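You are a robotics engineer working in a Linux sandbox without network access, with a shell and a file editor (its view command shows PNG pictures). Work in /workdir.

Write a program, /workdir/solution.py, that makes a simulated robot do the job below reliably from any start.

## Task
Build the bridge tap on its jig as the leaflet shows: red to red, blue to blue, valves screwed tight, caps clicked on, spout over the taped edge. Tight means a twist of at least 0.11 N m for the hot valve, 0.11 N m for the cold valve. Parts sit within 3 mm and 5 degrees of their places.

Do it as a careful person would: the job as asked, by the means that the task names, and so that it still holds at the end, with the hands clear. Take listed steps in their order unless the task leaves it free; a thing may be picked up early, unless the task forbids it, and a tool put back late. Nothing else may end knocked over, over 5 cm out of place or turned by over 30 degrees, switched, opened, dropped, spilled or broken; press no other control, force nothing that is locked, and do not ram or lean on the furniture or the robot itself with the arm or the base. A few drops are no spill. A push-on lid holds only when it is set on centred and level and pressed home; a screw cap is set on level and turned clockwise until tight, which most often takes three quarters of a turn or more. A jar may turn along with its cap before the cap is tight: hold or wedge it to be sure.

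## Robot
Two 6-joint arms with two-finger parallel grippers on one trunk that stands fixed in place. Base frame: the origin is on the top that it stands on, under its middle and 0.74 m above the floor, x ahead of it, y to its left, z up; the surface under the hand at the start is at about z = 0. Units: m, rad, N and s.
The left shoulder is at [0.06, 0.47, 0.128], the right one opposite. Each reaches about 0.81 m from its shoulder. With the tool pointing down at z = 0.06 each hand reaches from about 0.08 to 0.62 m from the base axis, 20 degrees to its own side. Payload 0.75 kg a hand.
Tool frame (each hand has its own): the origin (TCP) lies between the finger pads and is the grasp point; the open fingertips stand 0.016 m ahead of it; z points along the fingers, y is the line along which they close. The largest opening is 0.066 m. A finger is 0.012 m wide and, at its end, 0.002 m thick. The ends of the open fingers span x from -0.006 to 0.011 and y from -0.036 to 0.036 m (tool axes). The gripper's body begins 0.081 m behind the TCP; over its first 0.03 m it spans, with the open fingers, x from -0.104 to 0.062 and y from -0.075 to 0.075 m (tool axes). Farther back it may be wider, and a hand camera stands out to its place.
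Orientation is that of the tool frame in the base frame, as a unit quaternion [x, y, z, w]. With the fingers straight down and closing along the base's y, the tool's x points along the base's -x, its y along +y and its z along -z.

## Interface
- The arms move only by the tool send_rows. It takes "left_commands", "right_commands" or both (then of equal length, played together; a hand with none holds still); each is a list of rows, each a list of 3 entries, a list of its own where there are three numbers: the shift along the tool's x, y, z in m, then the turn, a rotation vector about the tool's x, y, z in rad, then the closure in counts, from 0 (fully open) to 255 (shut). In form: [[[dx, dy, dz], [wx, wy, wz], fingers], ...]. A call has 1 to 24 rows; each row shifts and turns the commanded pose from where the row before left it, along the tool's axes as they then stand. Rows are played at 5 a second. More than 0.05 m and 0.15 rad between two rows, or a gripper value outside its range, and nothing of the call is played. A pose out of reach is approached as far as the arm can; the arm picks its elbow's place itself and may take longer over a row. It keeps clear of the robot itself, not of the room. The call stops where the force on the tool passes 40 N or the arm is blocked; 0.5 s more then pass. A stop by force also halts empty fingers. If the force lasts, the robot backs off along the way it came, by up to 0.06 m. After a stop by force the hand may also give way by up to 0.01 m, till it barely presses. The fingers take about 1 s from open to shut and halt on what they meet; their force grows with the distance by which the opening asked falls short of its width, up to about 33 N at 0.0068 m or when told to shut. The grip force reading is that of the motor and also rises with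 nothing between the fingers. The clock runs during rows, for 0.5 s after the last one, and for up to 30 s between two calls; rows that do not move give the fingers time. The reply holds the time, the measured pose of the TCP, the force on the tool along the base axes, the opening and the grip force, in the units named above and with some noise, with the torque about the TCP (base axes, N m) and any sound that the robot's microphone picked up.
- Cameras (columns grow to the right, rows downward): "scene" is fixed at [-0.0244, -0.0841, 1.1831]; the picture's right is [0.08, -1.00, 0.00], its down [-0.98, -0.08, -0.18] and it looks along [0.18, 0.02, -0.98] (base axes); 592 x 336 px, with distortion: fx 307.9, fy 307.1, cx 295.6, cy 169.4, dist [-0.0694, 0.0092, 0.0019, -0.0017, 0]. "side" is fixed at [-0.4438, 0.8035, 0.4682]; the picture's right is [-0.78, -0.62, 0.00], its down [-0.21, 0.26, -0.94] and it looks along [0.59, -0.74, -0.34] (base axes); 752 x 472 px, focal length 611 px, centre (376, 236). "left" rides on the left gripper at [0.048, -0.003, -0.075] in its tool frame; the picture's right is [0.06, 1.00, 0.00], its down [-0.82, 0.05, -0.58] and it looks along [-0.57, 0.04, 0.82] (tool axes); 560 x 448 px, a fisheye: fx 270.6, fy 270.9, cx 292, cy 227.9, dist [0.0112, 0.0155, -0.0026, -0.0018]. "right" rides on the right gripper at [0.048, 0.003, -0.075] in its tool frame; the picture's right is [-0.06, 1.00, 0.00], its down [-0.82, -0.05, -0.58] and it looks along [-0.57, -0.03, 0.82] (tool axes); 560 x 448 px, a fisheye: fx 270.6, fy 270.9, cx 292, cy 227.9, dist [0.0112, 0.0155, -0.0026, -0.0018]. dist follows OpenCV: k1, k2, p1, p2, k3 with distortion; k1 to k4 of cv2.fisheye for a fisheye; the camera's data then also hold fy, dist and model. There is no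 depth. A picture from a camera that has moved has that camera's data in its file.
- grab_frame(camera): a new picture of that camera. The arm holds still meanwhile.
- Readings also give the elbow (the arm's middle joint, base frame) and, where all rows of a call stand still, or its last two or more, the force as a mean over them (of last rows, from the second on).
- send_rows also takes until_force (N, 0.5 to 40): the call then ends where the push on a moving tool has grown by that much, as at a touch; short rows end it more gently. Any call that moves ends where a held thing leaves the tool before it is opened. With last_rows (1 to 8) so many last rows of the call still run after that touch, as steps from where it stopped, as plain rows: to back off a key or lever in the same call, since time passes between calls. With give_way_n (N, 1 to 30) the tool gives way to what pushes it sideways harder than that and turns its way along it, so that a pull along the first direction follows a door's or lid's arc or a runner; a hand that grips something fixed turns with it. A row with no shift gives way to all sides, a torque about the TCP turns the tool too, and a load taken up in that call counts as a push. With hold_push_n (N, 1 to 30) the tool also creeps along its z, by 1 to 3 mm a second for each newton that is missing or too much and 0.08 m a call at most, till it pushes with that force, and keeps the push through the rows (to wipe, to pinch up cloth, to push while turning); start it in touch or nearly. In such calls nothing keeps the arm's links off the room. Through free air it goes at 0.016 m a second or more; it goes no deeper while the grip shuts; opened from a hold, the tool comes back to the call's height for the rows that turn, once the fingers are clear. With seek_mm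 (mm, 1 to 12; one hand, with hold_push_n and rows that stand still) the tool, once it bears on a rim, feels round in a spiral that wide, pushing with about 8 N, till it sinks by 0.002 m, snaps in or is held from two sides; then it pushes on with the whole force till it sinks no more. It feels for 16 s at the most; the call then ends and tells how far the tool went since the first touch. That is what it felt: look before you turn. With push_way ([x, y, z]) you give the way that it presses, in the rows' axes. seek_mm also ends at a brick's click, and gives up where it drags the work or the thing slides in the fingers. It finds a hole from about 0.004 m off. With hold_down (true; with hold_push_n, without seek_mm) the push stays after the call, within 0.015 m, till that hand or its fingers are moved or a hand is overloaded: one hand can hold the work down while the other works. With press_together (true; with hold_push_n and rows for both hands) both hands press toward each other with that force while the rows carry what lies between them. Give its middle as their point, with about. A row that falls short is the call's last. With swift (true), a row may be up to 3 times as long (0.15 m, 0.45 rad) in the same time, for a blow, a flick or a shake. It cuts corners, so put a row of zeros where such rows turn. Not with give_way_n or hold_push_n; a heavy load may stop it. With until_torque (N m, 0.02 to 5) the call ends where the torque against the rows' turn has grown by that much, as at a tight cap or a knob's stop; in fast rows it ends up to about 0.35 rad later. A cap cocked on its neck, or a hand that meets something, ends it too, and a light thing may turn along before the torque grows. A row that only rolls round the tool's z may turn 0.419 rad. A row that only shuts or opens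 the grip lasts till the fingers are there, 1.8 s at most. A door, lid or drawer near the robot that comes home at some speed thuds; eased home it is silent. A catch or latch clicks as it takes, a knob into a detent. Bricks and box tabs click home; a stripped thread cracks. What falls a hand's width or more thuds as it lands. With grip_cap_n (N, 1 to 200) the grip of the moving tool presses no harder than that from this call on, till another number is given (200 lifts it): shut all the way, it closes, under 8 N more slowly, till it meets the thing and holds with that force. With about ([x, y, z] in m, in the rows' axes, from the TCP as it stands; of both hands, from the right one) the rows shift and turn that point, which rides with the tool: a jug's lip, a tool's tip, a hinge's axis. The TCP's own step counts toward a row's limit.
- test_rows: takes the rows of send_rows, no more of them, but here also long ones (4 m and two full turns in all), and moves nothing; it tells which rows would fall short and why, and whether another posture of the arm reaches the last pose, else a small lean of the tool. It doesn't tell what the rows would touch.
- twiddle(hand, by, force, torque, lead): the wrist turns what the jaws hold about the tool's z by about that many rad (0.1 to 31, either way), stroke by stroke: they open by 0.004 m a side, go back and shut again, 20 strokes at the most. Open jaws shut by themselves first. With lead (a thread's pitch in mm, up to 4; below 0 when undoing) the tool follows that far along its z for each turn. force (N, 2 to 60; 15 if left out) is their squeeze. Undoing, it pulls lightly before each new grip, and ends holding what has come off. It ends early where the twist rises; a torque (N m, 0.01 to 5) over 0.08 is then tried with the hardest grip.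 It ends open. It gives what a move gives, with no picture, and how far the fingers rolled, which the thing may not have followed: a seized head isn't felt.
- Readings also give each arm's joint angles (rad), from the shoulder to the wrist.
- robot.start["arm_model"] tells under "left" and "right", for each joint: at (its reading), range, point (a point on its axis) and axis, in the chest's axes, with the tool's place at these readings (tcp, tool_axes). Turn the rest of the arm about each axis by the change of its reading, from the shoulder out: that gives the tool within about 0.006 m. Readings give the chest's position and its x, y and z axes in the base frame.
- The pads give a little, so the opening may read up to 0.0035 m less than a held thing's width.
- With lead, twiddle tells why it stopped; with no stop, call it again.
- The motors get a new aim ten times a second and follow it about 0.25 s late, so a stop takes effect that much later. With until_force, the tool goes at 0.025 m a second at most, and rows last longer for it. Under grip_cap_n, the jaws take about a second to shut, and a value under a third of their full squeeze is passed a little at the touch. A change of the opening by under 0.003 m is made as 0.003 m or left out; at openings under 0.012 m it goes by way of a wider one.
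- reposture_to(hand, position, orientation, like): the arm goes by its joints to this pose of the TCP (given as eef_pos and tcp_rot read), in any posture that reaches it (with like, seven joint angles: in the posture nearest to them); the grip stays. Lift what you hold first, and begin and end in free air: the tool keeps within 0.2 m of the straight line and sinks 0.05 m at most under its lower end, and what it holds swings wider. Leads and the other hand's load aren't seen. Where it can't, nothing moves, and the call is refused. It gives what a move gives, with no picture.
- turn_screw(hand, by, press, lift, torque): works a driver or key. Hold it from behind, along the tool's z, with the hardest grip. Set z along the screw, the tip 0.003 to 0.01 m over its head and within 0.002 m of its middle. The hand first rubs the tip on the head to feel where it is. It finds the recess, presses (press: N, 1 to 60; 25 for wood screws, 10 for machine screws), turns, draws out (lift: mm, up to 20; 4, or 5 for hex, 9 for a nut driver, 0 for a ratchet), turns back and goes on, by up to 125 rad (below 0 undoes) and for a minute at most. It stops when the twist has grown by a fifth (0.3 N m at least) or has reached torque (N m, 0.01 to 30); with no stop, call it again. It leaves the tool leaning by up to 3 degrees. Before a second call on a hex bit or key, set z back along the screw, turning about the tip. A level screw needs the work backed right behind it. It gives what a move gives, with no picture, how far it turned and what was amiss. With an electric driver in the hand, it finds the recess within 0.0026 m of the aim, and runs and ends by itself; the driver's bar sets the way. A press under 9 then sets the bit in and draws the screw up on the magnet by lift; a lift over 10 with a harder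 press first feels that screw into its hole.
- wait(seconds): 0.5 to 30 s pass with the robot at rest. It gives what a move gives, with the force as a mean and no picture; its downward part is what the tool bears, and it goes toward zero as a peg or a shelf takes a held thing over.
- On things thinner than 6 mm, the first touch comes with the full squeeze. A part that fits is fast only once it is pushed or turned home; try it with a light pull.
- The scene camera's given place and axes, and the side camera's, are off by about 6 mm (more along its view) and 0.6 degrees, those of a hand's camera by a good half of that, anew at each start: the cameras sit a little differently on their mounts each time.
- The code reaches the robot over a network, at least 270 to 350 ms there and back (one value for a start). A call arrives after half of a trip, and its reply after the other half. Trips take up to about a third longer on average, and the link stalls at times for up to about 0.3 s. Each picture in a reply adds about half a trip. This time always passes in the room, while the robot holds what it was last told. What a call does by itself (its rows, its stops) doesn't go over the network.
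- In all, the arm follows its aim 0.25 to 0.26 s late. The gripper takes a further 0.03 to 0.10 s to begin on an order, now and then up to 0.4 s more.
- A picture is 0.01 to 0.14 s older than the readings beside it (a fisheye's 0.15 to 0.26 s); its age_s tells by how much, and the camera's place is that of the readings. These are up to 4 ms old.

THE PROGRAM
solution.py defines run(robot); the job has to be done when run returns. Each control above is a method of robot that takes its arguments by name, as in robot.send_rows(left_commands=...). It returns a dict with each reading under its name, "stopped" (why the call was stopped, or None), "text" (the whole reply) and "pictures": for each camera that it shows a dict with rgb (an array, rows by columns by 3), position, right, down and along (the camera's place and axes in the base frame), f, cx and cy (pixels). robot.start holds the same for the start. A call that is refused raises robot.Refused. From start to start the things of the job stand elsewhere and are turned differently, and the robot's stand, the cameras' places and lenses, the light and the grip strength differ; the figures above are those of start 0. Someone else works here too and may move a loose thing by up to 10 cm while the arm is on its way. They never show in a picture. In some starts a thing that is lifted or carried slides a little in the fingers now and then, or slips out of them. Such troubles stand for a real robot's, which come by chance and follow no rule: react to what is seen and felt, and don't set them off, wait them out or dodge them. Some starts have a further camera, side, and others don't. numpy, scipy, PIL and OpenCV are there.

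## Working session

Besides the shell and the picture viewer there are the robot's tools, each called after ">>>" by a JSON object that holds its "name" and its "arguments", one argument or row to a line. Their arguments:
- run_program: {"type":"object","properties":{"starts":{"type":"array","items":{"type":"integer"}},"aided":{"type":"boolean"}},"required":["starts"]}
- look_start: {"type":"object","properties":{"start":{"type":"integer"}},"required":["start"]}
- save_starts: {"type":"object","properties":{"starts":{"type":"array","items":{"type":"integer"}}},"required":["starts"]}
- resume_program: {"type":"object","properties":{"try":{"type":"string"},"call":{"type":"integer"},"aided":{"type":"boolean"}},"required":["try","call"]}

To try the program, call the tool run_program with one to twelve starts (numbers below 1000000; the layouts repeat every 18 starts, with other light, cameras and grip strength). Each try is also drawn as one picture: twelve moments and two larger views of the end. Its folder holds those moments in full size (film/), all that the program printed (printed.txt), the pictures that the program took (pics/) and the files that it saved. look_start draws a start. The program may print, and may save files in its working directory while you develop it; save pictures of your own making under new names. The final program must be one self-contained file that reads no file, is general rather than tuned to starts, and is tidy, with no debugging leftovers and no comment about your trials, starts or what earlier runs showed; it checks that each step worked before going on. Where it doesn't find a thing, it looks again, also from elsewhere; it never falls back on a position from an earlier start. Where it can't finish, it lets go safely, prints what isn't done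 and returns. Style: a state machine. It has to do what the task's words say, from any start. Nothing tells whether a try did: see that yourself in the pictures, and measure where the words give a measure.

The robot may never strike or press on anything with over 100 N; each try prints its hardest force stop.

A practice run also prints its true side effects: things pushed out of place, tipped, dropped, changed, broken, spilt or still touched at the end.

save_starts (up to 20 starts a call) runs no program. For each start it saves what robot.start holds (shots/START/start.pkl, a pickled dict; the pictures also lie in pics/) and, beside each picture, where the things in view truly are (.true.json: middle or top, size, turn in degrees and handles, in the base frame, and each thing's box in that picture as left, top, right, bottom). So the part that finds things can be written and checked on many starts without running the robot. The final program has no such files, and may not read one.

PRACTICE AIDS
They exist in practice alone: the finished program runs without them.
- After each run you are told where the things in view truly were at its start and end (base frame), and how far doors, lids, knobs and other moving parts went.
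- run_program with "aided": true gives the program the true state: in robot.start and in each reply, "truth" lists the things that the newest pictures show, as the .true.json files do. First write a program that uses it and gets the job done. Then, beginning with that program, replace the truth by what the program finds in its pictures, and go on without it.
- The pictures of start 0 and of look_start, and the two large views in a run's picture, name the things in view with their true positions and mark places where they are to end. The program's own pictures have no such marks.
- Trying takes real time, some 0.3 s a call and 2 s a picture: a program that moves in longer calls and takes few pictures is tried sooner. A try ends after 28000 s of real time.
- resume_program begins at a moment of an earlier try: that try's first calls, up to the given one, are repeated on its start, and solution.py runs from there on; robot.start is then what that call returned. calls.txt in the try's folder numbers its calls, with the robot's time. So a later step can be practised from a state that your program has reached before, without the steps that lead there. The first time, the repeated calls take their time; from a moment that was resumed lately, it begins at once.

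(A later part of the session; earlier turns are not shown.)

>>> {"name": "run_program", "arguments": {
  "starts": [39,44,52,41,36,37,38,40,42,47,48,51],
  "aided": true
}}

```text
start 39: the program ran to its end; ended at 412 s after 179 calls; force stops 0; side effects: none; picture: runs/013_start39/film.png
truly, at the start (base frame, m): tap body middle [0.163, 0.297, 0.061], turned 8.0 degrees; base flange middle [0.433, 0.072, 0.008], turned 41.0 degrees; valve shroud middle [0.293, 0.459, 0.012], turned 138.0 degrees; cross handle middle [0.245, -0.148, 0.008], turned 45.0 degrees; base flange middle [0.35, 0.369, 0.008], turned 18.0 degrees; valve shroud middle [0.091, 0.229, 0.012], turned 157.0 degrees; cross handle middle [0.059, -0.149, 0.008], turned 20.0 degrees; bearing ring middle [0.131, -0.007, 0.005], turned 8.0 degrees; swan-neck spout middle [0.36, -0.239, 0.116], turned -88.0 degrees; hot valve middle [0.119, 0.016, 0.011], turned 110.0 degrees; red index cap middle [0.175, -0.056, 0.007], turned -157.0 degrees; cold valve middle [0.565, -0.22, 0.01], turned 95.0 degrees; blue index cap middle [0.252, -0.306, 0.007], turned 144.0 degrees; parts board middle [0.376, -0.183, 0.025], turned -87.0 degrees; leaflet middle [0.599, 0.083, 0.133], turned -88.0 degrees; mug middle [0.65, -0.5, 0.048], turned -160.0 degrees
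truly, at the end (base frame, m): tap body middle [0.29, 0.1, 0.107], turned -90.0 degrees; base flange middle [0.29, 0.01, 0.038], turned 29.0 degrees; valve shroud middle [0.293, 0.459, 0.012], turned 138.0 degrees; cross handle middle [0.245, -0.148, 0.008], turned 45.0 degrees; base flange middle [0.29, 0.19, 0.038], turned -14.0 degrees; valve shroud middle [0.091, 0.229, 0.012], turned 157.0 degrees; cross handle middle [0.059, -0.149, 0.008], turned 20.0 degrees; bearing ring middle [0.131, -0.007, 0.005], turned 8.0 degrees; swan-neck spout middle [0.36, -0.239, 0.116], turned -88.0 degrees; hot valve middle [0.119, 0.016, 0.011], turned 110.0 degrees; red index cap middle [0.175, -0.056, 0.007], turned -157.0 degrees; cold valve middle [0.565, -0.22, 0.01], turned 95.0 degrees; blue index cap middle [0.252, -0.306, 0.007], turned 144.0 degrees
valve (red): the part is not where it was
valve (red): the part is not where it was
valve (red): the part is not where it was
valve (red): the part is not where it was
valve (red): the part is not where it was
valve (red): the part is not where it was
Not done: valve (red), valve (blue), valve shroud (red), valve shroud (blue), cross handle (red), cross handle (blue), index cap (red), index cap (blue), bearing ring, spout

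start 44: the program ran to its end; ended at 1045 s after 519 calls; force stops 1, the hardest at 40 N; side effects: none; picture: runs/013_start44/film.png
truly, at the start (base frame, m): tap body middle [0.405, 0.318, 0.061], turned 81.0 degrees; base flange middle [0.304, 0.253, 0.008], turned 159.0 degrees; valve shroud middle [0.128, 0.035, 0.012], turned -178.0 degrees; cross handle middle [0.138, -0.222, 0.008], turned 78.0 degrees; base flange middle [0.146, 0.142, 0.008], turned -101.0 degrees; valve shroud middle [0.146, -0.026, 0.012], turned -153.0 degrees; cross handle middle [0.03, -0.264, 0.008], turned -163.0 degrees; bearing ring middle [0.123, -0.099, 0.005], turned 92.0 degrees; swan-neck spout middle [0.378, -0.392, 0.116], turned -89.0 degrees; hot valve middle [0.211, -0.092, 0.01], turned -98.0 degrees; red index cap middle [0.337, -0.195, 0.007], turned 11.0 degrees; cold valve middle [0.441, -0.172, 0.01], turned -136.0 degrees; blue index cap middle [0.207, -0.22, 0.007], turned 144.0 degrees; parts board middle [0.395, -0.337, 0.025], turned -89.0 degrees; mug middle [0.65, -0.6, 0.048], turned -160.0 degrees; leaflet middle [0.594, -0.005, 0.133], turned -90.0 degrees
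truly, at the end (base frame, m): tap body middle [0.29, 0.0, 0.107], turned -90.0 degrees; base flange middle [0.29, 0.09, 0.038], turned 153.0 degrees; valve shroud middle [0.29, 0.091, 0.153], turned -160.0 degrees; cross handle middle [0.29, 0.09, 0.172], turned -176.0 degrees; base flange middle [0.29, -0.09, 0.038], turned -117.0 degrees; valve shroud middle [0.29, -0.09, 0.153], turned -163.0 degrees; cross handle middle [0.29, -0.09, 0.172], turned -10.0 degrees; bearing ring middle [0.29, 0.001, 0.136], turned 75.0 degrees; swan-neck spout middle [0.233, 0.0, 0.235], turned -89.0 degrees; hot valve middle [0.29, 0.09, 0.156], turned 76.0 degrees; red index cap middle [0.29, 0.09, 0.187], turned -28.0 degrees; cold valve middle [0.29, -0.09, 0.156], turned 142.0 degrees; blue index cap middle [0.29, -0.09, 0.187], turned 105.0 degrees; parts board middle [0.395, -0.337, 0.025], turned -89.0 degrees

start 52: the program ran to its end; ended at 1175 s after 559 calls; force stops 1, the hardest at 40 N; side effects: none; picture: runs/013_start52/film.png
truly, at the start (base frame, m): tap body middle [0.432, 0.278, 0.061], turned 128.0 degrees; base flange middle [0.478, 0.028, 0.008], turned 125.0 degrees; valve shroud middle [0.133, -0.125, 0.012], turned 127.0 degrees; cross handle middle [0.242, -0.272, 0.008], turned -128.0 degrees; base flange middle [0.215, 0.188, 0.008], turned 25.0 degrees; valve shroud middle [0.49, 0.109, 0.012], turned -147.0 degrees; cross handle middle [0.248, -0.178, 0.008], turned 80.0 degrees; bearing ring middle [0.201, 0.027, 0.005], turned -43.0 degrees; swan-neck spout middle [0.412, -0.345, 0.116], turned -90.0 degrees; hot valve middle [0.368, -0.164, 0.01], turned 174.0 degrees; red index cap middle [0.395, -0.423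, 0.007], turned 58.0 degrees; cold valve middle [0.506, -0.075, 0.01], turned -79.0 degrees; blue index cap middle [0.264, -0.417, 0.007], turned 61.0 degrees; parts board middle [0.43, -0.29, 0.025], turned -90.0 degrees; leaflet middle [0.65, 0.172, 0.133], turned -93.0 degrees
truly, at the end (base frame, m): tap body middle [0.34, 0.0, 0.107], turned -90.0 degrees; base flange middle [0.34, -0.09, 0.038], turned 120.0 degrees; valve shroud middle [0.341, -0.09, 0.153], turned 106.0 degrees; cross handle middle [0.341, -0.09, 0.172], turned -84.0 degrees; base flange middle [0.34, 0.09, 0.038], turned 45.0 degrees; valve shroud middle [0.341, 0.09, 0.153], turned -165.0 degrees; cross handle middle [0.341, 0.09, 0.172], turned -172.0 degrees; bearing ring middle [0.341, 0.0, 0.136], turned -19.0 degrees; swan-neck spout middle [0.284, -0.002, 0.235], turned -88.0 degrees; red index cap middle [0.34, 0.09, 0.187], turned 16.0 degrees; cold valve middle [0.34, -0.09, 0.156], turned -61.0 degrees; blue index cap middle [0.34, -0.09, 0.187], turned -120.0 degrees; parts board middle [0.429, -0.29, 0.025], turned -90.0 degrees
index cap (red): the right arm cannot go straight to its goal

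start 41: the program ran to its end; ended at 1325 s after 645 calls; force stops 2, the hardest at 42 N; side effects: none; picture: runs/013_start41/film.png
truly, at the start (base frame, m): tap body middle [0.495, 0.411, 0.061], turned 6.0 degrees; base flange middle [0.169, 0.021, 0.008], turned -9.0 degrees; valve shroud middle [0.119, 0.168, 0.012], turned -61.0 degrees; cross handle middle [0.285, -0.265, 0.008], turned -92.0 degrees; base flange middle [0.232, 0.2, 0.008], turned 26.0 degrees; valve shroud middle [0.295, 0.341, 0.012], turned 160.0 degrees; cross handle middle [0.076, -0.196, 0.008], turned -154.0 degrees; bearing ring middle [0.198, 0.092, 0.005], turned -53.0 degrees; swan-neck spout middle [0.395, -0.336, 0.116], turned -94.0 degrees; hot valve middle [0.478, -0.44, 0.01], turned 14.0 degrees; red index cap middle [0.199, -0.288, 0.007], turned 0.0 degrees; cold valve middle [0.237, -0.08, 0.01], turned 32.0 degrees; blue index cap middle [0.442, 0.084, 0.007], turned -135.0 degrees; parts board middle [0.416, -0.282, 0.025], turned -93.0 degrees; leaflet middle [0.654, 0.035, 0.133], turned -92.0 degrees
truly, at the end (base frame, m): tap body middle [0.34, 0.0, 0.107], turned -90.0 degrees; base flange middle [0.34, -0.09, 0.038], turned -30.0 degrees; valve shroud middle [0.34, -0.09, 0.153], turned -87.0 degrees; cross handle middle [0.34, -0.09, 0.172], turned 92.0 degrees; base flange middle [0.34, 0.09, 0.038], turned 24.0 degrees; valve shroud middle [0.341, 0.089, 0.153], turned 138.0 degrees; cross handle middle [0.341, 0.09, 0.172], turned -160.0 degrees; bearing ring middle [0.34, 0.0, 0.136], turned -46.0 degrees; swan-neck spout middle [0.283, 0.0, 0.235], turned -90.0 degrees; hot valve middle [0.34, 0.09, 0.156], turned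 -14.0 degrees; red index cap middle [0.34, 0.09, 0.187], turned 124.0 degrees; cold valve middle [0.34, -0.09, 0.156], turned 163.0 degrees; blue index cap middle [0.34, -0.09, 0.187], turned -63.0 degrees; parts board middle [0.416, -0.282, 0.025], turned -93.0 degrees
spout: the part does not sit right
spout: the part does not sit right

start 36: the program ran to its end; ended at 796 s after 357 calls; force stops 0; side effects: bt shroud1 is still touched; picture: runs/013_start36/film.png
truly, at the start (base frame, m): tap body middle [0.386, 0.35, 0.061], turned -87.0 degrees; base flange middle [0.139, 0.264, 0.008], turned 154.0 degrees; valve shroud middle [0.065, 0.078, 0.012], turned 46.0 degrees; cross handle middle [0.169, -0.023, 0.008], turned 148.0 degrees; base flange middle [0.144, 0.162, 0.008], turned -130.0 degrees; valve shroud middle [0.416, 0.004, 0.012], turned -153.0 degrees; cross handle middle [0.035, -0.281, 0.008], turned -93.0 degrees; bearing ring middle [0.082, 0.352, 0.005], turned -122.0 degrees; swan-neck spout middle [0.23, -0.311, 0.116], turned -97.0 degrees; hot valve middle [0.408, -0.157, 0.01], turned 30.0 degrees; red index cap middle [0.455, -0.379, 0.007], turned -109.0 degrees; cold valve middle [0.181, 0.065, 0.01], turned -98.0 degrees; blue index cap middle [0.427, 0.063, 0.007], turned -105.0 degrees; parts board middle [0.255, -0.259, 0.025], turned -97.0 degrees; leaflet middle [0.601, 0.118, 0.133], turned -88.0 degrees
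truly, at the end (base frame, m): tap body middle [0.29, 0.05, 0.107], turned -90.0 degrees; base flange middle [0.29, 0.14, 0.038], turned 165.0 degrees; valve shroud middle [0.275, 0.52, 0.311], turned 47.0 degrees; cross handle middle [0.125, 0.036, 0.008], turned 149.0 degrees; base flange middle [0.29, -0.04, 0.038], turned -120.0 degrees; valve shroud middle [0.416, 0.004, 0.012], turned -153.0 degrees; cross handle middle [0.035, -0.281, 0.008], turned -93.0 degrees; bearing ring middle [0.082, 0.352, 0.005], turned -122.0 degrees; swan-neck spout middle [0.23, -0.311, 0.116], turned -97.0 degrees; hot valve middle [0.29, 0.14, 0.156], turned -135.0 degrees; red index cap middle [0.455, -0.379, 0.007], turned -109.0 degrees; cold valve middle [0.29, -0.04, 0.156], turned 168.0 degrees; blue index cap middle [0.427, 0.063, 0.007], turned -105.0 degrees; parts board middle [0.255, -0.259, 0.025], turned -97.0 degrees
valve shroud (red): the part is not between the fingers
valve shroud (red): the part has shifted in the fingers
valve shroud (red): the part has shifted in the fingers
valve shroud (red): the part has shifted in the fingers
valve shroud (red): the part has shifted in the fingers
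valve shroud (red): the part is not between the fingers
Not done: valve shroud (red), valve shroud (blue), cross handle (red), cross handle (blue), index cap (red), index cap (blue), bearing ring, spout

start 37: the program ran to its end; ended at 1131 s after 545 calls; force stops 0; side effects: none; picture: runs/013_start37/film.png
truly, at the start (base frame, m): tap body middle [0.278, 0.263, 0.061], turned -105.0 degrees; base flange middle [0.094, 0.309, 0.008], turned -166.0 degrees; valve shroud middle [0.379, -0.091, 0.012], turned -111.0 degrees; cross handle middle [0.023, -0.287, 0.008], turned -113.0 degrees; base flange middle [0.11, 0.228, 0.008], turned 43.0 degrees; valve shroud middle [0.403, 0.275, 0.012], turned -37.0 degrees; cross handle middle [0.169, -0.352, 0.008], turned -167.0 degrees; bearing ring middle [0.015, 0.127, 0.005], turned -149.0 degrees; swan-neck spout middle [0.312, -0.395, 0.116], turned -90.0 degrees; hot valve middle [0.367, -0.17, 0.01], turned -177.0 degrees; red index cap middle [0.134, 0.035, 0.007], turned 23.0 degrees; cold valve middle [0.423, -0.485, 0.01], turned 175.0 degrees; blue index cap middle [0.139, -0.287, 0.007], turned 44.0 degrees; parts board middle [0.33, -0.34, 0.025], turned -90.0 degrees
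truly, at the end (base frame, m): tap body middle [0.24, -0.05, 0.107], turned -90.0 degrees; base flange middle [0.24, 0.04, 0.038], turned -90.0 degrees; valve shroud middle [0.24, -0.14, 0.153], turned -120.0 degrees; cross handle middle [0.24, 0.04, 0.172], turned -3.0 degrees; base flange middle [0.24, -0.14, 0.038], turned -150.0 degrees; valve shroud middle [0.24, 0.039, 0.153], turned -75.0 degrees; cross handle middle [0.24, -0.14, 0.172], turned 92.0 degrees; bearing ring middle [0.24, -0.05, 0.136], turned 161.0 degrees; swan-neck spout middle [0.183, -0.05, 0.235], turned -90.0 degrees; hot valve middle [0.24, 0.04, 0.156], turned -60.0 degrees; red index cap middle [0.24, 0.04, 0.187], turned 165.0 degrees; cold valve middle [0.24, -0.14, 0.156], turned -175.0 degrees; blue index cap middle [0.24, -0.14, 0.187], turned 175.0 degrees; parts board middle [0.33, -0.34, 0.025], turned -90.0 degrees; mug middle [0.6, -0.65, 0.048], turned -160.0 degrees
index cap (red): the left arm did not arrive (it fell short)

start 38: the program ran to its end; ended at 1168 s after 559 calls; force stops 0; side effects: none; picture: runs/013_start38/film.png
truly, at the start (base frame, m): tap body middle [0.299, 0.418, 0.061], turned 7.0 degrees; base flange middle [0.149, 0.098, 0.008], turned 16.0 degrees; valve shroud middle [0.393, 0.205, 0.012], turned -146.0 degrees; cross handle middle [0.328, -0.259, 0.008], turned 163.0 degrees; base flange middle [0.228, 0.306, 0.008], turned 111.0 degrees; valve shroud middle [0.473, 0.037, 0.012], turned -166.0 degrees; cross handle middle [0.181, -0.323, 0.008], turned 11.0 degrees; bearing ring middle [0.053, -0.069, 0.005], turned 114.0 degrees; swan-neck spout middle [0.482, -0.342, 0.116], turned -100.0 degrees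; hot valve middle [0.476, -0.048, 0.01], turned -101.0 degrees; red index cap middle [0.238, 0.014, 0.007], turned -167.0 degrees; cold valve middle [0.236, -0.092, 0.01], turned -114.0 degrees; blue index cap middle [0.199, -0.246, 0.007], turned -78.0 degrees; leaflet middle [0.637, 0.172, 0.133], turned -98.0 degrees; parts board middle [0.51, -0.291, 0.025], turned -100.0 degrees
truly, at the end (base frame, m): tap body middle [0.34, 0.0, 0.107], turned -90.0 degrees; base flange middle [0.34, -0.09, 0.038], turned -16.0 degrees; valve shroud middle [0.341, 0.089, 0.153], turned -120.0 degrees; cross handle middle [0.341, 0.09, 0.172], turned -90.0 degrees; base flange middle [0.34, 0.09, 0.038], turned 105.0 degrees; valve shroud middle [0.341, -0.09, 0.153], turned 163.0 degrees; cross handle middle [0.341, -0.09, 0.172], turned -91.0 degrees; bearing ring middle [0.341, 0.0, 0.136], turned 75.0 degrees; swan-neck spout middle [0.284, 0.0, 0.235], turned -91.0 degrees; hot valve middle [0.34, 0.09, 0.156], turned -166.0 degrees; red index cap middle [0.34, 0.09, 0.187], turned -178.0 degrees; cold valve middle [0.34, -0.09, 0.156], turned 108.0 degrees; blue index cap middle [0.34, -0.09, 0.187], turned -91.0 degrees; parts board middle [0.51, -0.291, 0.025], turned -100.0 degrees
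spout: the part does not sit right

start 40: the program ran to its end; ended at 1149 s after 548 calls; force stops 0; side effects: none; picture: runs/013_start40/film.png
truly, at the start (base frame, m): tap body middle [0.304, 0.384, 0.061], turned -97.0 degrees; base flange middle [-0.018, 0.186, 0.008], turned -119.0 degrees; valve shroud middle [0.143, -0.003, 0.012], turned -143.0 degrees; cross handle middle [0.221, -0.193, 0.008], turned 163.0 degrees; base flange middle [0.411, 0.174, 0.008], turned 45.0 degrees; valve shroud middle [0.084, 0.118, 0.012], turned 130.0 degrees; cross handle middle [0.211, -0.318, 0.008], turned -24.0 degrees; bearing ring middle [0.403, 0.271, 0.005], turned 90.0 degrees; swan-neck spout middle [0.383, -0.289, 0.116], turned -94.0 degrees; hot valve middle [0.52, -0.307, 0.01], turned -166.0 degrees; red index cap middle [0.445, 0.024, 0.007], turned -148.0 degrees; cold valve middle [0.403, -0.064, 0.01], turned 111.0 degrees; blue index cap middle [0.046, -0.087, 0.007], turned -146.0 degrees; parts board middle [0.404, -0.236, 0.025], turned -94.0 degrees; leaflet middle [0.583, 0.193, 0.133], turned -90.0 degrees; mug middle [0.65, -0.55, 0.048], turned -160.0 degrees
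truly, at the end (base frame, m): tap body middle [0.29, 0.05, 0.107], turned -90.0 degrees; base flange middle [0.29, 0.14, 0.038], turned -75.0 degrees; valve shroud middle [0.291, -0.04, 0.153], turned -165.0 degrees; cross handle middle [0.291, 0.14, 0.172], turned -180.0 degrees; base flange middle [0.29, -0.04, 0.038], turned -15.0 degrees; valve shroud middle [0.291, 0.139, 0.153], turned 151.0 degrees; cross handle middle [0.291, -0.041, 0.172], turned 97.0 degrees; bearing ring middle [0.291, 0.05, 0.136], turned 60.0 degrees; swan-neck spout middle [0.233, 0.049, 0.235], turned -90.0 degrees; hot valve middle [0.29, 0.14, 0.156], turned -163.0 degrees; red index cap middle [0.29, 0.14, 0.187], turned -165.0 degrees; cold valve middle [0.29, -0.04, 0.156], turned 133.0 degrees; blue index cap middle [0.29, -0.04, 0.187], turned -165.0 degrees; parts board middle [0.403, -0.236, 0.025], turned -94.0 degrees

start 42: the program ran to its end; ended at 1101 s after 541 calls; force stops 0; side effects: none; picture: runs/013_start42/film.png
truly, at the start (base frame, m): tap body middle [0.29, 0.417, 0.061], turned 169.0 degrees; base flange middle [0.402, 0.248, 0.008], turned 144.0 degrees; valve shroud middle [0.229, 0.303, 0.012], turned 107.0 degrees; cross handle middle [0.166, -0.157, 0.008], turned 166.0 degrees; base flange middle [0.429, 0.084, 0.008], turned 83.0 degrees; valve shroud middle [0.169, 0.009, 0.012], turned 103.0 degrees; cross handle middle [0.375, -0.409, 0.008], turned -106.0 degrees; bearing ring middle [0.17, -0.06, 0.005], turned -23.0 degrees; swan-neck spout middle [0.382, -0.299, 0.116], turned -92.0 degrees; hot valve middle [0.417, -0.011, 0.01], turned 169.0 degrees; red index cap middle [0.152, -0.313, 0.007], turned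 -133.0 degrees; cold valve middle [0.27, -0.327, 0.01], turned 64.0 degrees; blue index cap middle [0.164, 0.111, 0.007], turned 141.0 degrees; parts board middle [0.402, -0.244, 0.025], turned -92.0 degrees; leaflet middle [0.604, -0.014, 0.133], turned -91.0 degrees
truly, at the end (base frame, m): tap body middle [0.29, 0.05, 0.107], turned -90.0 degrees; base flange middle [0.29, 0.14, 0.038], turned 105.0 degrees; valve shroud middle [0.291, 0.139, 0.153], turned 97.0 degrees; cross handle middle [0.29, 0.14, 0.172], turned 153.0 degrees; base flange middle [0.29, -0.04, 0.038], turned 59.0 degrees; valve shroud middle [0.29, -0.04, 0.153], turned 120.0 degrees; cross handle middle [0.29, -0.04, 0.172], turned -90.0 degrees; bearing ring middle [0.29, 0.05, 0.136], turned 76.0 degrees; swan-neck spout middle [0.233, 0.05, 0.235], turned -90.0 degrees; hot valve middle [0.29, 0.14, 0.156], turned 60.0 degrees; red index cap middle [0.29, 0.14, 0.187], turned 29.0 degrees; cold valve middle [0.29, -0.04, 0.156], turned 76.0 degrees; blue index cap middle [0.29, -0.04, 0.187], turned 121.0 degrees; parts board middle [0.402, -0.245, 0.025], turned -92.0 degrees
valve (red): the fingers do not find the valve's flats
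cross handle (blue): the right arm did not arrive (it fell short)

start 47: the program ran to its end; ended at 1154 s after 569 calls; force stops 0; side effects: none; picture: runs/013_start47/film.png
truly, at the start (base frame, m): tap body middle [0.416, 0.396, 0.061], turned -111.0 degrees; base flange middle [0.478, 0.045, 0.008], turned -19.0 degrees; valve shroud middle [0.237, 0.2, 0.012], turned 12.0 degrees; cross handle middle [0.244, -0.214, 0.008], turned -116.0 degrees; base flange middle [0.226, 0.35, 0.008], turned 146.0 degrees; valve shroud middle [0.156, 0.002, 0.012], turned -7.0 degrees; cross handle middle [0.298, -0.304, 0.008], turned -107.0 degrees; bearing ring middle [0.225, 0.07, 0.005], turned -168.0 degrees; swan-neck spout middle [0.424, -0.361, 0.116], turned -85.0 degrees; hot valve middle [0.244, -0.407, 0.01], turned -120.0 degrees; red index cap middle [0.086, -0.245, 0.007], turned 134.0 degrees; cold valve middle [0.238, -0.023, 0.01], turned -44.0 degrees; blue index cap middle [0.12, -0.061, 0.007], turned 173.0 degrees; parts board middle [0.437, -0.304, 0.025], turned -85.0 degrees; leaflet middle [0.66, 0.066, 0.133], turned -91.0 degrees
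truly, at the end (base frame, m): tap body middle [0.34, 0.0, 0.107], turned -90.0 degrees; base flange middle [0.34, -0.09, 0.038], turned -45.0 degrees; valve shroud middle [0.341, 0.089, 0.153], turned 15.0 degrees; cross handle middle [0.34, 0.09, 0.172], turned -89.0 degrees; base flange middle [0.34, 0.09, 0.038], turned 135.0 degrees; valve shroud middle [0.341, -0.09, 0.153], turned -30.0 degrees; cross handle middle [0.341, -0.09, 0.172], turned -177.0 degrees; bearing ring middle [0.341, -0.001, 0.136], turned 165.0 degrees; swan-neck spout middle [0.284, 0.0, 0.235], turned -90.0 degrees; hot valve middle [0.34, 0.09, 0.156], turned 107.0 degrees; red index cap middle [0.34, 0.09, 0.187], turned -136.0 degrees; cold valve middle [0.34, -0.09, 0.156], turned 115.0 degrees; blue index cap middle [0.34, -0.09, 0.187], turned 150.0 degrees; parts board middle [0.437, -0.305, 0.025], turned -85.0 degrees

start 48: the program ran to its end; ended at 341 s after 150 calls; force stops 0; side effects: bt body is still touched; picture: runs/013_start48/film.png
truly, at the start (base frame, m): tap body middle [0.49, 0.089, 0.061], turned -83.0 degrees; base flange middle [0.137, 0.164, 0.008], turned -68.0 degrees; valve shroud middle [0.202, -0.094, 0.012], turned -16.0 degrees; cross handle middle [0.214, -0.413, 0.008], turned -97.0 degrees; base flange middle [0.335, 0.305, 0.008], turned -103.0 degrees; valve shroud middle [0.148, -0.011, 0.012], turned -102.0 degrees; cross handle middle [0.01, -0.168, 0.008], turned 36.0 degrees; bearing ring middle [0.305, 0.234, 0.005], turned 148.0 degrees; swan-neck spout middle [0.476, -0.374, 0.116], turned -61.0 degrees; hot valve middle [0.457, -0.129, 0.01], turned 103.0 degrees; red index cap middle [0.228, -0.244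, 0.007], turned 127.0 degrees; cold valve middle [0.307, -0.206, 0.01], turned -36.0 degrees; blue index cap middle [0.168, -0.248, 0.007], turned -18.0 degrees; parts board middle [0.465, -0.317, 0.025], turned -61.0 degrees
truly, at the end (base frame, m): tap body middle [0.275, 0.519, 0.271], turned -29.0 degrees; base flange middle [0.34, -0.09, 0.038], turned -90.0 degrees; valve shroud middle [0.202, -0.094, 0.012], turned -16.0 degrees; cross handle middle [0.214, -0.413, 0.008], turned -97.0 degrees; base flange middle [0.34, 0.09, 0.038], turned -97.0 degrees; valve shroud middle [0.148, -0.011, 0.012], turned -102.0 degrees; cross handle middle [0.01, -0.168, 0.008], turned 36.0 degrees; bearing ring middle [0.305, 0.234, 0.005], turned 148.0 degrees; swan-neck spout middle [0.476, -0.374, 0.116], turned -61.0 degrees; hot valve middle [0.457, -0.129, 0.01], turned 103.0 degrees; red index cap middle [0.228, -0.244, 0.007], turned 127.0 degrees; cold valve middle [0.307, -0.206, 0.01], turned -36.0 degrees; blue index cap middle [0.168, -0.248, 0.007], turned -18.0 degrees; parts board middle [0.465, -0.317, 0.025], turned -61.0 degrees
tap body: the left arm did not arrive (stopped in row 5 (left hand): the arm was blocked; the commanded pose is now the measured one)
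tap body: the left arm did not arrive (stopped in row 5 (left hand): the arm was blocked; the commanded pose is now the measured one)
tap body: the left arm did not arrive (stopped in row 5 (left hand): the arm was blocked; the commanded pose is now the measured one)
tap body: the left arm did not arrive (stopped in row 6 (left hand): the arm was blocked; the commanded pose is now the measured one)
tap body: the left arm did not arrive (stopped in row 5 (left hand): the arm was blocked; the commanded pose is now the measured one)
tap body: the left arm did not arrive (stopped in row 5 (left hand): the arm was blocked; the commanded pose is now the measured one)
Not done: tap body, valve (red), valve (blue), valve shroud (red), valve shroud (blue), cross handle (red), cross handle (blue), index cap (red), index cap (blue), bearing ring, spout

start 51: the program ran to its end; ended at 1162 s after 575 calls; force stops 0; side effects: none; picture: runs/013_start51/film.png
truly, at the start (base frame, m): tap body middle [0.5, 0.407, 0.061], turned -66.0 degrees; base flange middle [0.443, -0.036, 0.008], turned -131.0 degrees; valve shroud middle [0.19, 0.018, 0.012], turned 40.0 degrees; cross handle middle [0.034, -0.216, 0.008], turned 152.0 degrees; base flange middle [0.221, 0.206, 0.008], turned -156.0 degrees; valve shroud middle [0.166, 0.11, 0.012], turned -60.0 degrees; cross handle middle [0.17, -0.242, 0.008], turned 152.0 degrees; bearing ring middle [0.441, -0.119, 0.005], turned -151.0 degrees; swan-neck spout middle [0.488, -0.343, 0.116], turned -86.0 degrees; hot valve middle [0.321, -0.238, 0.01], turned -95.0 degrees; red index cap middle [0.219, -0.098, 0.007], turned 162.0 degrees; cold valve middle [0.122, -0.143, 0.01], turned 50.0 degrees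; blue index cap middle [0.148, -0.081, 0.007], turned 90.0 degrees; parts board middle [0.502, -0.287, 0.025], turned -86.0 degrees; leaflet middle [0.625, 0.052, 0.133], turned -80.0 degrees
truly, at the end (base frame, m): tap body middle [0.34, 0.0, 0.107], turned -90.0 degrees; base flange middle [0.34, -0.09, 0.038], turned -66.0 degrees; valve shroud middle [0.34, -0.091, 0.153], turned 30.0 degrees; cross handle middle [0.34, 0.09, 0.172], turned 173.0 degrees; base flange middle [0.34, 0.09, 0.038], turned -150.0 degrees; valve shroud middle [0.34, 0.089, 0.153], turned -45.0 degrees; cross handle middle [0.34, -0.09, 0.172], turned 89.0 degrees; bearing ring middle [0.34, 0.0, 0.136], turned -106.0 degrees; swan-neck spout middle [0.283, 0.0, 0.235], turned -90.0 degrees; hot valve middle [0.34, 0.09, 0.156], turned -135.0 degrees; red index cap middle [0.34, 0.09, 0.187], turned 150.0 degrees; cold valve middle [0.34, -0.09, 0.156], turned -60.0 degrees; blue index cap middle [0.34, -0.09, 0.187], turned 76.0 degrees; parts board middle [0.502, -0.287, 0.025], turned -86.0 degrees
base flange (blue): the fingers do not get round the part
```

```bash
cd /workdir && grep -n "shroud (red)" -A400 runs/013_start36/trace.txt | head -120 | cut -c1-220
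```

```text
237:[277 t=606] plan:valve shroud (red)
238-  left tilt 10 price 0.4 final True w 32+15
239:[277 t=606] approach:valve shroud (red)
240-  #283 fit valve shroud 0.86 n=53 sur=0.4 d=[ 0.8 -1.  -0.2] r=[-0.  -0.1 -0. ]
241:[283 t=625] grasp:valve shroud (red)
242-  settle 2x [-0.3  0.9 -1.8] [ 0.7  0.5 -2.4] [ 0.1 -0.1  0.2]
243-  settle 2x [-0.9 -0.4  0.5] [-0.  -0.2  0.4] [ 0.1  0.1 -0.1]
244-  #291 {} ['stopped in row 4 (left hand): the held thing left the tool'] F=[-0.9, -0.5, -2.4] w=0.0 z=0.0655
245-  TROUBLE the part is not between the fingers
246:[293 t=642] search:valve shroud (red)
247-  #296 view left at [ 90.8 103.5 309.6] shows 348 of 1554
248-  SEARCH valve shroud [0.052, 0.154, 0.012] [0.0, 0.023] -39.0 180
249-  SEARCH cross handle [0.125, 0.036, 0.008] [0.0, 0.016] 149.0 0
250:[296 t=648] plan:valve shroud (red)
251-  left tilt 0 price 0.1 final True w 32+15
252:[296 t=648] approach:valve shroud (red)
253-  #299 fit valve shroud 0.51 n=51 sur=1.2 d=[ 5.5 -7.7 -0. ] r=[ 0.  0. -0.]
254:[299 t=656] grasp:valve shroud (red)
255-  settle 0x [-0.5  0.5  0.8] [-0.5  0.5  0.8] [-0.1 -0.1 -0.2]
256-  settle 0x [ 0.7 -0.1  1. ] [ 0.7 -0.1  1. ] [-0.2  0.1  0.1]
257-  width 29.9 F [ 0.   0.2 -2.6]
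258:[304 t=668] align:valve shroud (red)
259-  #305 fit valve shroud 0.43 n=44 sur=0.7 d=[-0.  -0.5  1. ] r=[0.8 0.5 0. ]
260-  #305 fit valve shroud 0.43 n=42 sur=1.7 d=[ 0.9 -1.3  2.6] r=[ 0.3  1.5 -0. ]
261-  #305 fit valve shroud 0.30 n=49 sur=1.4 d=[-1.4  3.2  0.4] r=[ 1.2  0.6 -0. ]
262-  #305 fit assembly 0.59 n=418 sur=0.7 d=[ 0.1  0.2 -0.1] r=[-0.   0.1 -0.1]
263-  settle 1x [-0.9 -1.1  0.9] [-0.1 -0.2  1. ] [ 0.3 -0.   0.2]
264:[307 t=673] enter:valve shroud (red)
265-  settle 1x [-0.1 -0.2 12. ] [-0.3  0.3  9.1] [-0.5 -0.8  0.1]
266-  settle 1x [-0.3  0.3  8.1] [-0.3  0.4  8.1] [-0.4 -0.8  0.1]
267-  #310 {'hold_push_n': 8, 'seek_mm': 3} ['the left tool went since the first touch: [0.0042, 0.0038, -0.001]'] F=[-2.1, 3.4, 6.5] w=0.0299 z=0.2086
268-  #311 fit valve shroud 0.37 n=44 sur=1.4 d=[-1.   0.2  0.1] r=[ 2.2  1.6 -0.1]
269-  #311 fit valve shroud 0.39 n=45 sur=1.2 d=[-0.2 -0.4  1.8] r=[ 2.8  1.9 -0. ]
270-  #311 fit valve shroud 0.30 n=49 sur=1.6 d=[-1.8  4.1  0.1] r=[5.3 2.4 0. ]
271-  TROUBLE the part has shifted in the fingers
272:[313 t=698] align:valve shroud (red)
273-  #314 fit valve shroud 0.41 n=44 sur=1.6 d=[-1.   0.3 -0.7] r=[ 4.4  2.2 -0.2]
274-  #314 fit valve shroud 0.37 n=45 sur=1.4 d=[-0.3 -0.5  1.6] r=[ 3.3  2.  -0.1]
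275-  #314 fit valve shroud 0.30 n=50 sur=2.1 d=[-2.2  5.   1.3] r=[4.7 2.7 0.1]
276-  #314 fit assembly 0.59 n=413 sur=0.8 d=[-0.5  0.5 -0.4] r=[-0.  0. -0.]
277-  settle 0x [ 0.3  0.  -1. ] [ 0.3  0.  -1. ] [ 0.4  0.2 -0.1]
278:[315 t=700] enter:valve shroud (red)
279-  settle 1x [ 0.3  0.  10. ] [0.2 0.4 8. ] [-0.5 -0.4  0.2]
280-  settle 1x [0.2 0.4 7. ] [0.2 0.4 6.9] [-0.6 -0.1  0.6]
281-  #318 {'hold_push_n': 8, 'seek_mm': 3} ['the left tool went since the first touch: [0.0011, -0.0014, -0.0015]'] F=[-0.7, 3.1, 15.0] w=0.0299 z=0.2075
282-  #319 fit valve shroud 0.13 n=48 sur=3.1 d=[ 1.2  1.3 -0.5] r=[-1.6 -0.   0.6]
283-  #319 fit valve shroud 0.23 n=45 sur=3.1 d=[-0.5 -2.8  2.5] r=[1.7 2.9 0.3]
284-  #319 fit valve shroud 0.27 n=50 sur=1.4 d=[-0.9  3.  -0. ] r=[ 4.7  2.2 -0.1]
285-  TROUBLE the part has shifted in the fingers
286:[321 t=725] align:valve shroud (red)
287-  #322 fit valve shroud 0.43 n=50 sur=2.1 d=[-1.5  2.6 -0.8] r=[ 8.5  3.5 -0.4]
288-  #322 fit valve shroud 0.47 n=46 sur=3.7 d=[ 5.1 -5.1  0.8] r=[-7.4 -6.2 -0.1]
289-  #322 fit valve shroud 0.23 n=49 sur=2.8 d=[ 1.8  0.8 -1.3] r=[-0.7 -1.5  0.1]
290-  #322 fit assembly 0.65 n=478 sur=0.3 d=[-0.2  0.1 -0.2] r=[ 0.  0. -0.]
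291-  settle 1x [ 0.  -0.6 -4. ] [-0.5  0.1 -0.1] [ 0.2  0.1 -0.7]
292:[324 t=730] enter:valve shroud (red)
293-  settle 1x [-0.5  0.1 10.9] [-0.2 -0.3  5.3] [-0.7 -0.5 -0.4]
294-  settle 1x [-0.2 -0.3  4.3] [-0.3 -0.2  4.3] [-0.7 -0.6 -0.5]
295-  #327 {'hold_push_n': 8, 'seek_mm': 3} ['the left tool went since the first touch: [-0.0015, -0.0035, -0.0251]', 'stopped in row 7 (left hand): it sank and bears again, or is held from two sides'] F=[1.7, -1.6, 0.5]
296-  #328 fit valve shroud 0.63 n=49 sur=2.6 d=[-1.   4.1  2.7] r=[ 3.3  1.9 -0.4]
297-  #328 fit valve shroud 0.48 n=30 sur=2.7 d=[ 3.1 -3.6  2.8] r=[-1.6 -0.2  0.1]
298-  #328 fit valve shroud 0.49 n=48 sur=3.7 d=[-0.2  4.6 -4. ] r=[-1.9 -4.5 -2.3]
299-  entered insert depth 24.2 lean 2.8
300:[328 t=743] insert:valve shroud (red)
301-  #330 {'hold_push_n': 5} [] F=[0.6, -1.3, 7.0] w=0.0299 z=0.182
302-  #331 {'hold_push_n': 12} [] F=[1.4, -1.8, 15.0] w=0.0299 z=0.1783
303-  #332 fit valve shroud 0.50 n=44 sur=1.2 d=[-0.  -0.1  2.3] r=[1.7 2.1 0.5]
304-  #332 fit valve shroud 0.44 n=40 sur=2.6 d=[ 2.  -2.2  5.3] r=[-0.   0.4 -0.6]
305-  #332 fit valve shroud 0.32 n=46 sur=2.2 d=[-1.2  3.4 -3.5] r=[ 0.  -1.2 -1.2]
306:[333 t=754] align:valve shroud (red)
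307-  #334 fit valve shroud 0.38 n=51 sur=0.9 d=[ 1.  -0.8 -0.1] r=[-1.4 -1.  -0.7]
308-  #334 fit valve shroud 0.42 n=51 sur=3.9 d=[-0.6  1.   7.2] r=[11.9  8.1  0.5]
309-  #334 fit valve shroud 0.28 n=56 sur=1.6 d=[-2.3  2.6 -1.5] r=[-0.3  1.1  1.1]
310-  TROUBLE the part has shifted in the fingers
311:[336 t=758] align:valve shroud (red)
312-  #337 fit valve shroud 0.34 n=49 sur=2.1 d=[ 0.4 -1.4  2. ] r=[6.4 4.9 0.9]
313-  #337 fit valve shroud 0.32 n=49 sur=2.3 d=[ 0.9 -0.6  5.3] r=[ 1.8  1.4 -0.4]
314-  #337 fit valve shroud 0.26 n=54 sur=1.4 d=[-0.2  1.7 -2.3] r=[ 0.  -0.9 -1. ]
315-  TROUBLE the part has shifted in the fingers
316:[339 t=762] align:valve shroud (red)
317-  #340 fit valve shroud 0.45 n=56 sur=2.8 d=[-1.4  3.3  4.8] r=[ 8.5  4.8 -0.5]
318-  #340 fit valve shroud 0.34 n=49 sur=2.3 d=[ 1.  -0.5  5.1] r=[ 3.3  1.  -1. ]
319-  #340 fit valve shroud 0.28 n=54 sur=1.5 d=[-0.2  1.9 -2.4] r=[ 0.4 -0.7 -1.2]
320-  #340 fit assembly 0.69 n=719 sur=1.1 d=[0.1 0.  0.6] r=[-0.1 -0.  -0. ]
321-  settle 6x [0.2 0.5 3.5] [-0.2  0.6 -0.4] [ 0.8 -0.  -0.1]
322:[347 t=774] enter:valve shroud (red)
323-  settle 1x [-0.2  0.6 10.6] [0.2 0.3 0.1] [-0.  -0.4 -0.1]
324-  #349 fit valve shroud 0.41 n=56 sur=0.5 d=[-0.2  0.3 -0.2] r=[ 0.8 -0.6 -0.5]
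325-  #349 fit valve shroud 0.41 n=55 sur=2.2 d=[-0.1  0.1  5.5] r=[ 3.3  1.4 -0.1]
326-  #349 fit valve shroud 0.29 n=57 sur=1.9 d=[-2.1  3.  -2.6] r=[3.4 1.6 0.4]
327-  entered insert depth 7.1 lean 1.2
328:[349 t=776] insert:valve shroud (red)
329-  #355 {'hold_push_n': 5} [] F=[6.8, -10.4, 6.0] w=0.0259 z=0.1584
330-  #356 {'hold_push_n': 12} [] F=[5.5, -8.2, 14.6] w=0.0259 z=0.1583
331-  TROUBLE the part is not between the fingers
```

```bash
cd /workdir && grep -n "tap body" -A400 runs/013_start48/trace.txt | head -60 | cut -c1-260; cat dev/calls.py dev/show.py dev/util.py
```

```text
96:[123 t=283] plan:tap body
97-  left tilt 10 price 0.3 final True w 31+15
98:[123 t=283] approach:tap body
99:  #128 fit tap body 0.66 n=366 sur=0.9 d=[ 2.3  2.9 -0.2] r=[-0.2 -0.1 -0.3]
100:[128 t=299] grasp:tap body
101-  settle 2x [-0.4  1.6 -5.6] [-0.1  0.9  1. ] [-0.2 -0.1  0.1]
102-  settle 3x [0.4 1.9 2.8] [-0.3 -0.7  0.9] [-0.6  0.1 -0.2]
103-  width 30.4 F [-5.8  5.7 -8.3]
104:[137 t=313] bring:tap body
105-  #138 {} ['stops so far: 1', 'stopped in row 5 (left hand): the arm was blocked'] F=[1.9, -1.3, -4.2] w=0.0304 z=0.1261
106-  TROUBLE the left arm did not arrive (stopped in row 5 (left hand): the arm was blocked; the commanded pose is now the measured one)
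107:[138 t=316] recover:tap body
108-  #139 {} ['stops so far: 1'] F=[-7.3, 6.3, -9.0] w=0.0304 z=0.1349
109:[139 t=317] bring:tap body
110-  #140 {} ['stops so far: 2', 'stopped in row 5 (left hand): the arm was blocked'] F=[-0.7, 1.0, -5.9] w=0.0304 z=0.1353
111-  TROUBLE the left arm did not arrive (stopped in row 5 (left hand): the arm was blocked; the commanded pose is now the measured one)
112:[140 t=319] recover:tap body
113-  #141 {} ['stops so far: 2'] F=[-5.4, 4.4, -8.2] w=0.0304 z=0.1428
114:[141 t=321] bring:tap body
115-  #142 {} ['stops so far: 3', 'stopped in row 5 (left hand): the arm was blocked'] F=[1.3, -0.7, -4.0] w=0.0304 z=0.1423
116-  TROUBLE the left arm did not arrive (stopped in row 5 (left hand): the arm was blocked; the commanded pose is now the measured one)
117:[142 t=323] recover:tap body
118-  #143 {} ['stops so far: 3'] F=[2.2, -2.1, -4.3] w=0.0304 z=0.15
119:[143 t=324] bring:tap body
120-  #144 {} ['stops so far: 4', 'stopped in row 6 (left hand): the arm was blocked'] F=[1.7, -0.9, -4.7] w=0.0304 z=0.1254
121-  TROUBLE the left arm did not arrive (stopped in row 6 (left hand): the arm was blocked; the commanded pose is now the measured one)
122:[144 t=326] recover:tap body
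123-  #145 {} ['stops so far: 4'] F=[-5.3, 6.6, -7.5] w=0.0304 z=0.1363
124:[145 t=328] bring:tap body
125-  #146 {} ['stops so far: 5', 'stopped in row 5 (left hand): the arm was blocked'] F=[-6.3, 8.4, -7.0] w=0.0304 z=0.1168
126-  TROUBLE the left arm did not arrive (stopped in row 5 (left hand): the arm was blocked; the commanded pose is now the measured one)
127:[146 t=330] recover:tap body
128-  #147 {} ['stops so far: 5'] F=[-6.4, 7.8, -7.9] w=0.0304 z=0.1285
129:[147 t=332] bring:tap body
130-  #148 {} ['stops so far: 6', 'stopped in row 5 (left hand): the arm was blocked'] F=[-7.0, 8.8, -7.7] w=0.0304 z=0.1165
131-  TROUBLE the left arm did not arrive (stopped in row 5 (left hand): the arm was blocked; the commanded pose is now the measured one)
132:[148 t=333] finish:tap body
133-  #149 {} ['stops so far: 6'] F=[5.1, -1.9, -3.1] w=0.0304 z=0.261
134-  #150 {} ['stops so far: 6'] F=[2.9, 1.2, -3.4] w=0.0304 z=0.2968
import sys; sys.path.insert(0,'/workdir/dev')
from util import *
run,s,a,b=map(int,sys.argv[1:5]);name=sys.argv[5] if len(sys.argv)>5 else None
L=loadrun(run,s)['log'];last={}
for e in L:
    T=[t for t in e['truth'] or [] if name and name in t['name']]
    if a<=e['n']<=b:
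        ts=[(*[round(c*1e3) for c in t['centre']],t['yaw'],t['tilt']) for t in T]
        if e['kind']=='pic': print(e['n'],'pic',e['cam'],ts);continue
        kw=e['kw'];h='left' if 'left_commands' in kw else 'right';r=e['r'];rows=kw.get(h+'_commands',[[0,0,0]])
        print(e['n'],e['tag'][:6],h[0],len(rows),'c',rows[-1][2],[round(x*1e3,1) for x in r[h+'_eef_pos']],'F',r[h+'_contact_force'],'w',round(r[h+'_grip_width']*1e3,1),r[h+'_gripper_force'],r.get('heard') or '',(r['stopped'] or '')[:60],ts)
import sys; sys.path.insert(0,'/workdir/dev')
from lib import *
KN={k.name:k for k in PINCHES}
def show(run,s,ns,k=2,full=False,cols=4):
    L=loadrun(run,s)['log'];ims=[]
    for e in L:
        if e['n'] in ns and e['kind']=='pic':
            v=V(e);items=[(KN[f['name']].shape,f['pose']) for f in e['fits'] if f['name'] in KN][:1]
            im=v.rgb.copy() if full or not items else overlay(v,items,k,pad=45)
            im=np.ascontiguousarray(im);cv2.putText(im,f"{s}#{e['n']}",(3,14),0,0.5,(255,255,0),1);ims.append(im)
    return ims
if __name__=='__main__':
    run=int(sys.argv[1]);ims=[];full='full' in sys.argv;cols=next((int(a[1:]) for a in sys.argv if a[0]=='c'),4);k=next((float(a[1:]) for a in sys.argv if a[0]=='k'),2)
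    for a in sys.argv[2:]:
        if ':' in a:
            s,ns=a.split(':');ims+=show(run,int(s),[int(n) for n in ns.split(',')],k,full)
    tile(ims,cols)
import cv2,numpy as np,pickle,glob
def load(run): return pickle.load(open(glob.glob(f'/workdir/runs/{run:03d}_*/log.pkl')[0],'rb'))
def tile(ims,n,name='a'):
    h=max(i.shape[0] for i in ims);w=max(i.shape[1] for i in ims)
    ims=[np.pad(i,((0,h-i.shape[0]),(0,w-i.shape[1]),(0,0))) for i in ims]
    while len(ims)%n: ims.append(np.zeros_like(ims[0]))
    cv2.imwrite(f'/workdir/my/{name}.png',np.vstack([np.hstack(ims[i:i+n]) for i in range(0,len(ims),n)])[:,:,::-1])
def zoom(im,k): return cv2.resize(np.ascontiguousarray(im),None,fx=k,fy=k,interpolation=cv2.INTER_CUBIC)
def project(pic,P,pos=None,R=None):
    if pos is None: pos=np.array(pic['position']);R=np.array([pic['right'],pic['down'],pic['along']]).T
    c=(np.atleast_2d(P)-pos)@R
    m=pic.get('model');fy=pic.get('fy',pic['f'])
    if m=='fisheye':
        r=np.hypot(c[:,0],c[:,1]);t=np.arctan2(r,c[:,2]);k=pic['dist'];t2=t*t
        s=t*(1+t2*(k[0]+t2*(k[1]+t2*(k[2]+t2*k[3]))))/np.maximum(r,1e-9);x,y=c[:,0]*s,c[:,1]*s
    else:
        x,y=c[:,0]/c[:,2],c[:,1]/c[:,2]
        if m=='radial':
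            k1,k2,p1,p2,k3=pic['dist'];r2=x*x+y*y;g=1+r2*(k1+r2*(k2+r2*k3))
            x,y=x*g+2*p1*x*y+p2*(r2+2*x*x),y*g+p1*(r2+2*y*y)+2*p2*x*y
    return np.stack([pic['f']*x+pic['cx'],fy*y+pic['cy']],1)
def loadrun(run,s): return pickle.load(open(f'/workdir/runs/{run:03d}_start{s}/log.pkl','rb'))
def plane_view(pic,O,ex,ey,w,h,res,pos=None,R=None,grid=0.01):
    a,b=np.meshgrid((np.arange(w)-w/2)*res,(np.arange(h)-h/2)*res)
    P=np.array(O)+a.reshape(-1,1)*np.array(ex)+b.reshape(-1,1)*np.array(ey)
    u=project(pic,P,pos,R).reshape(h,w,2).astype(np.float32)
    im=cv2.remap(pic['rgb'],u[...,0],u[...,1],cv2.INTER_CUBIC)
    if grid:
        for k in range(-40,41):
            x=int(round(w/2+k*grid/res));y=int(round(h/2+k*grid/res));c=(0,255,0) if k%5==0 else (0,120,255)
            if 0<=x<w: im[::(2 if k%5==0 else 6),x]=c
            if 0<=y<h: im[y,::(2 if k%5==0 else 6)]=c
    return im
```

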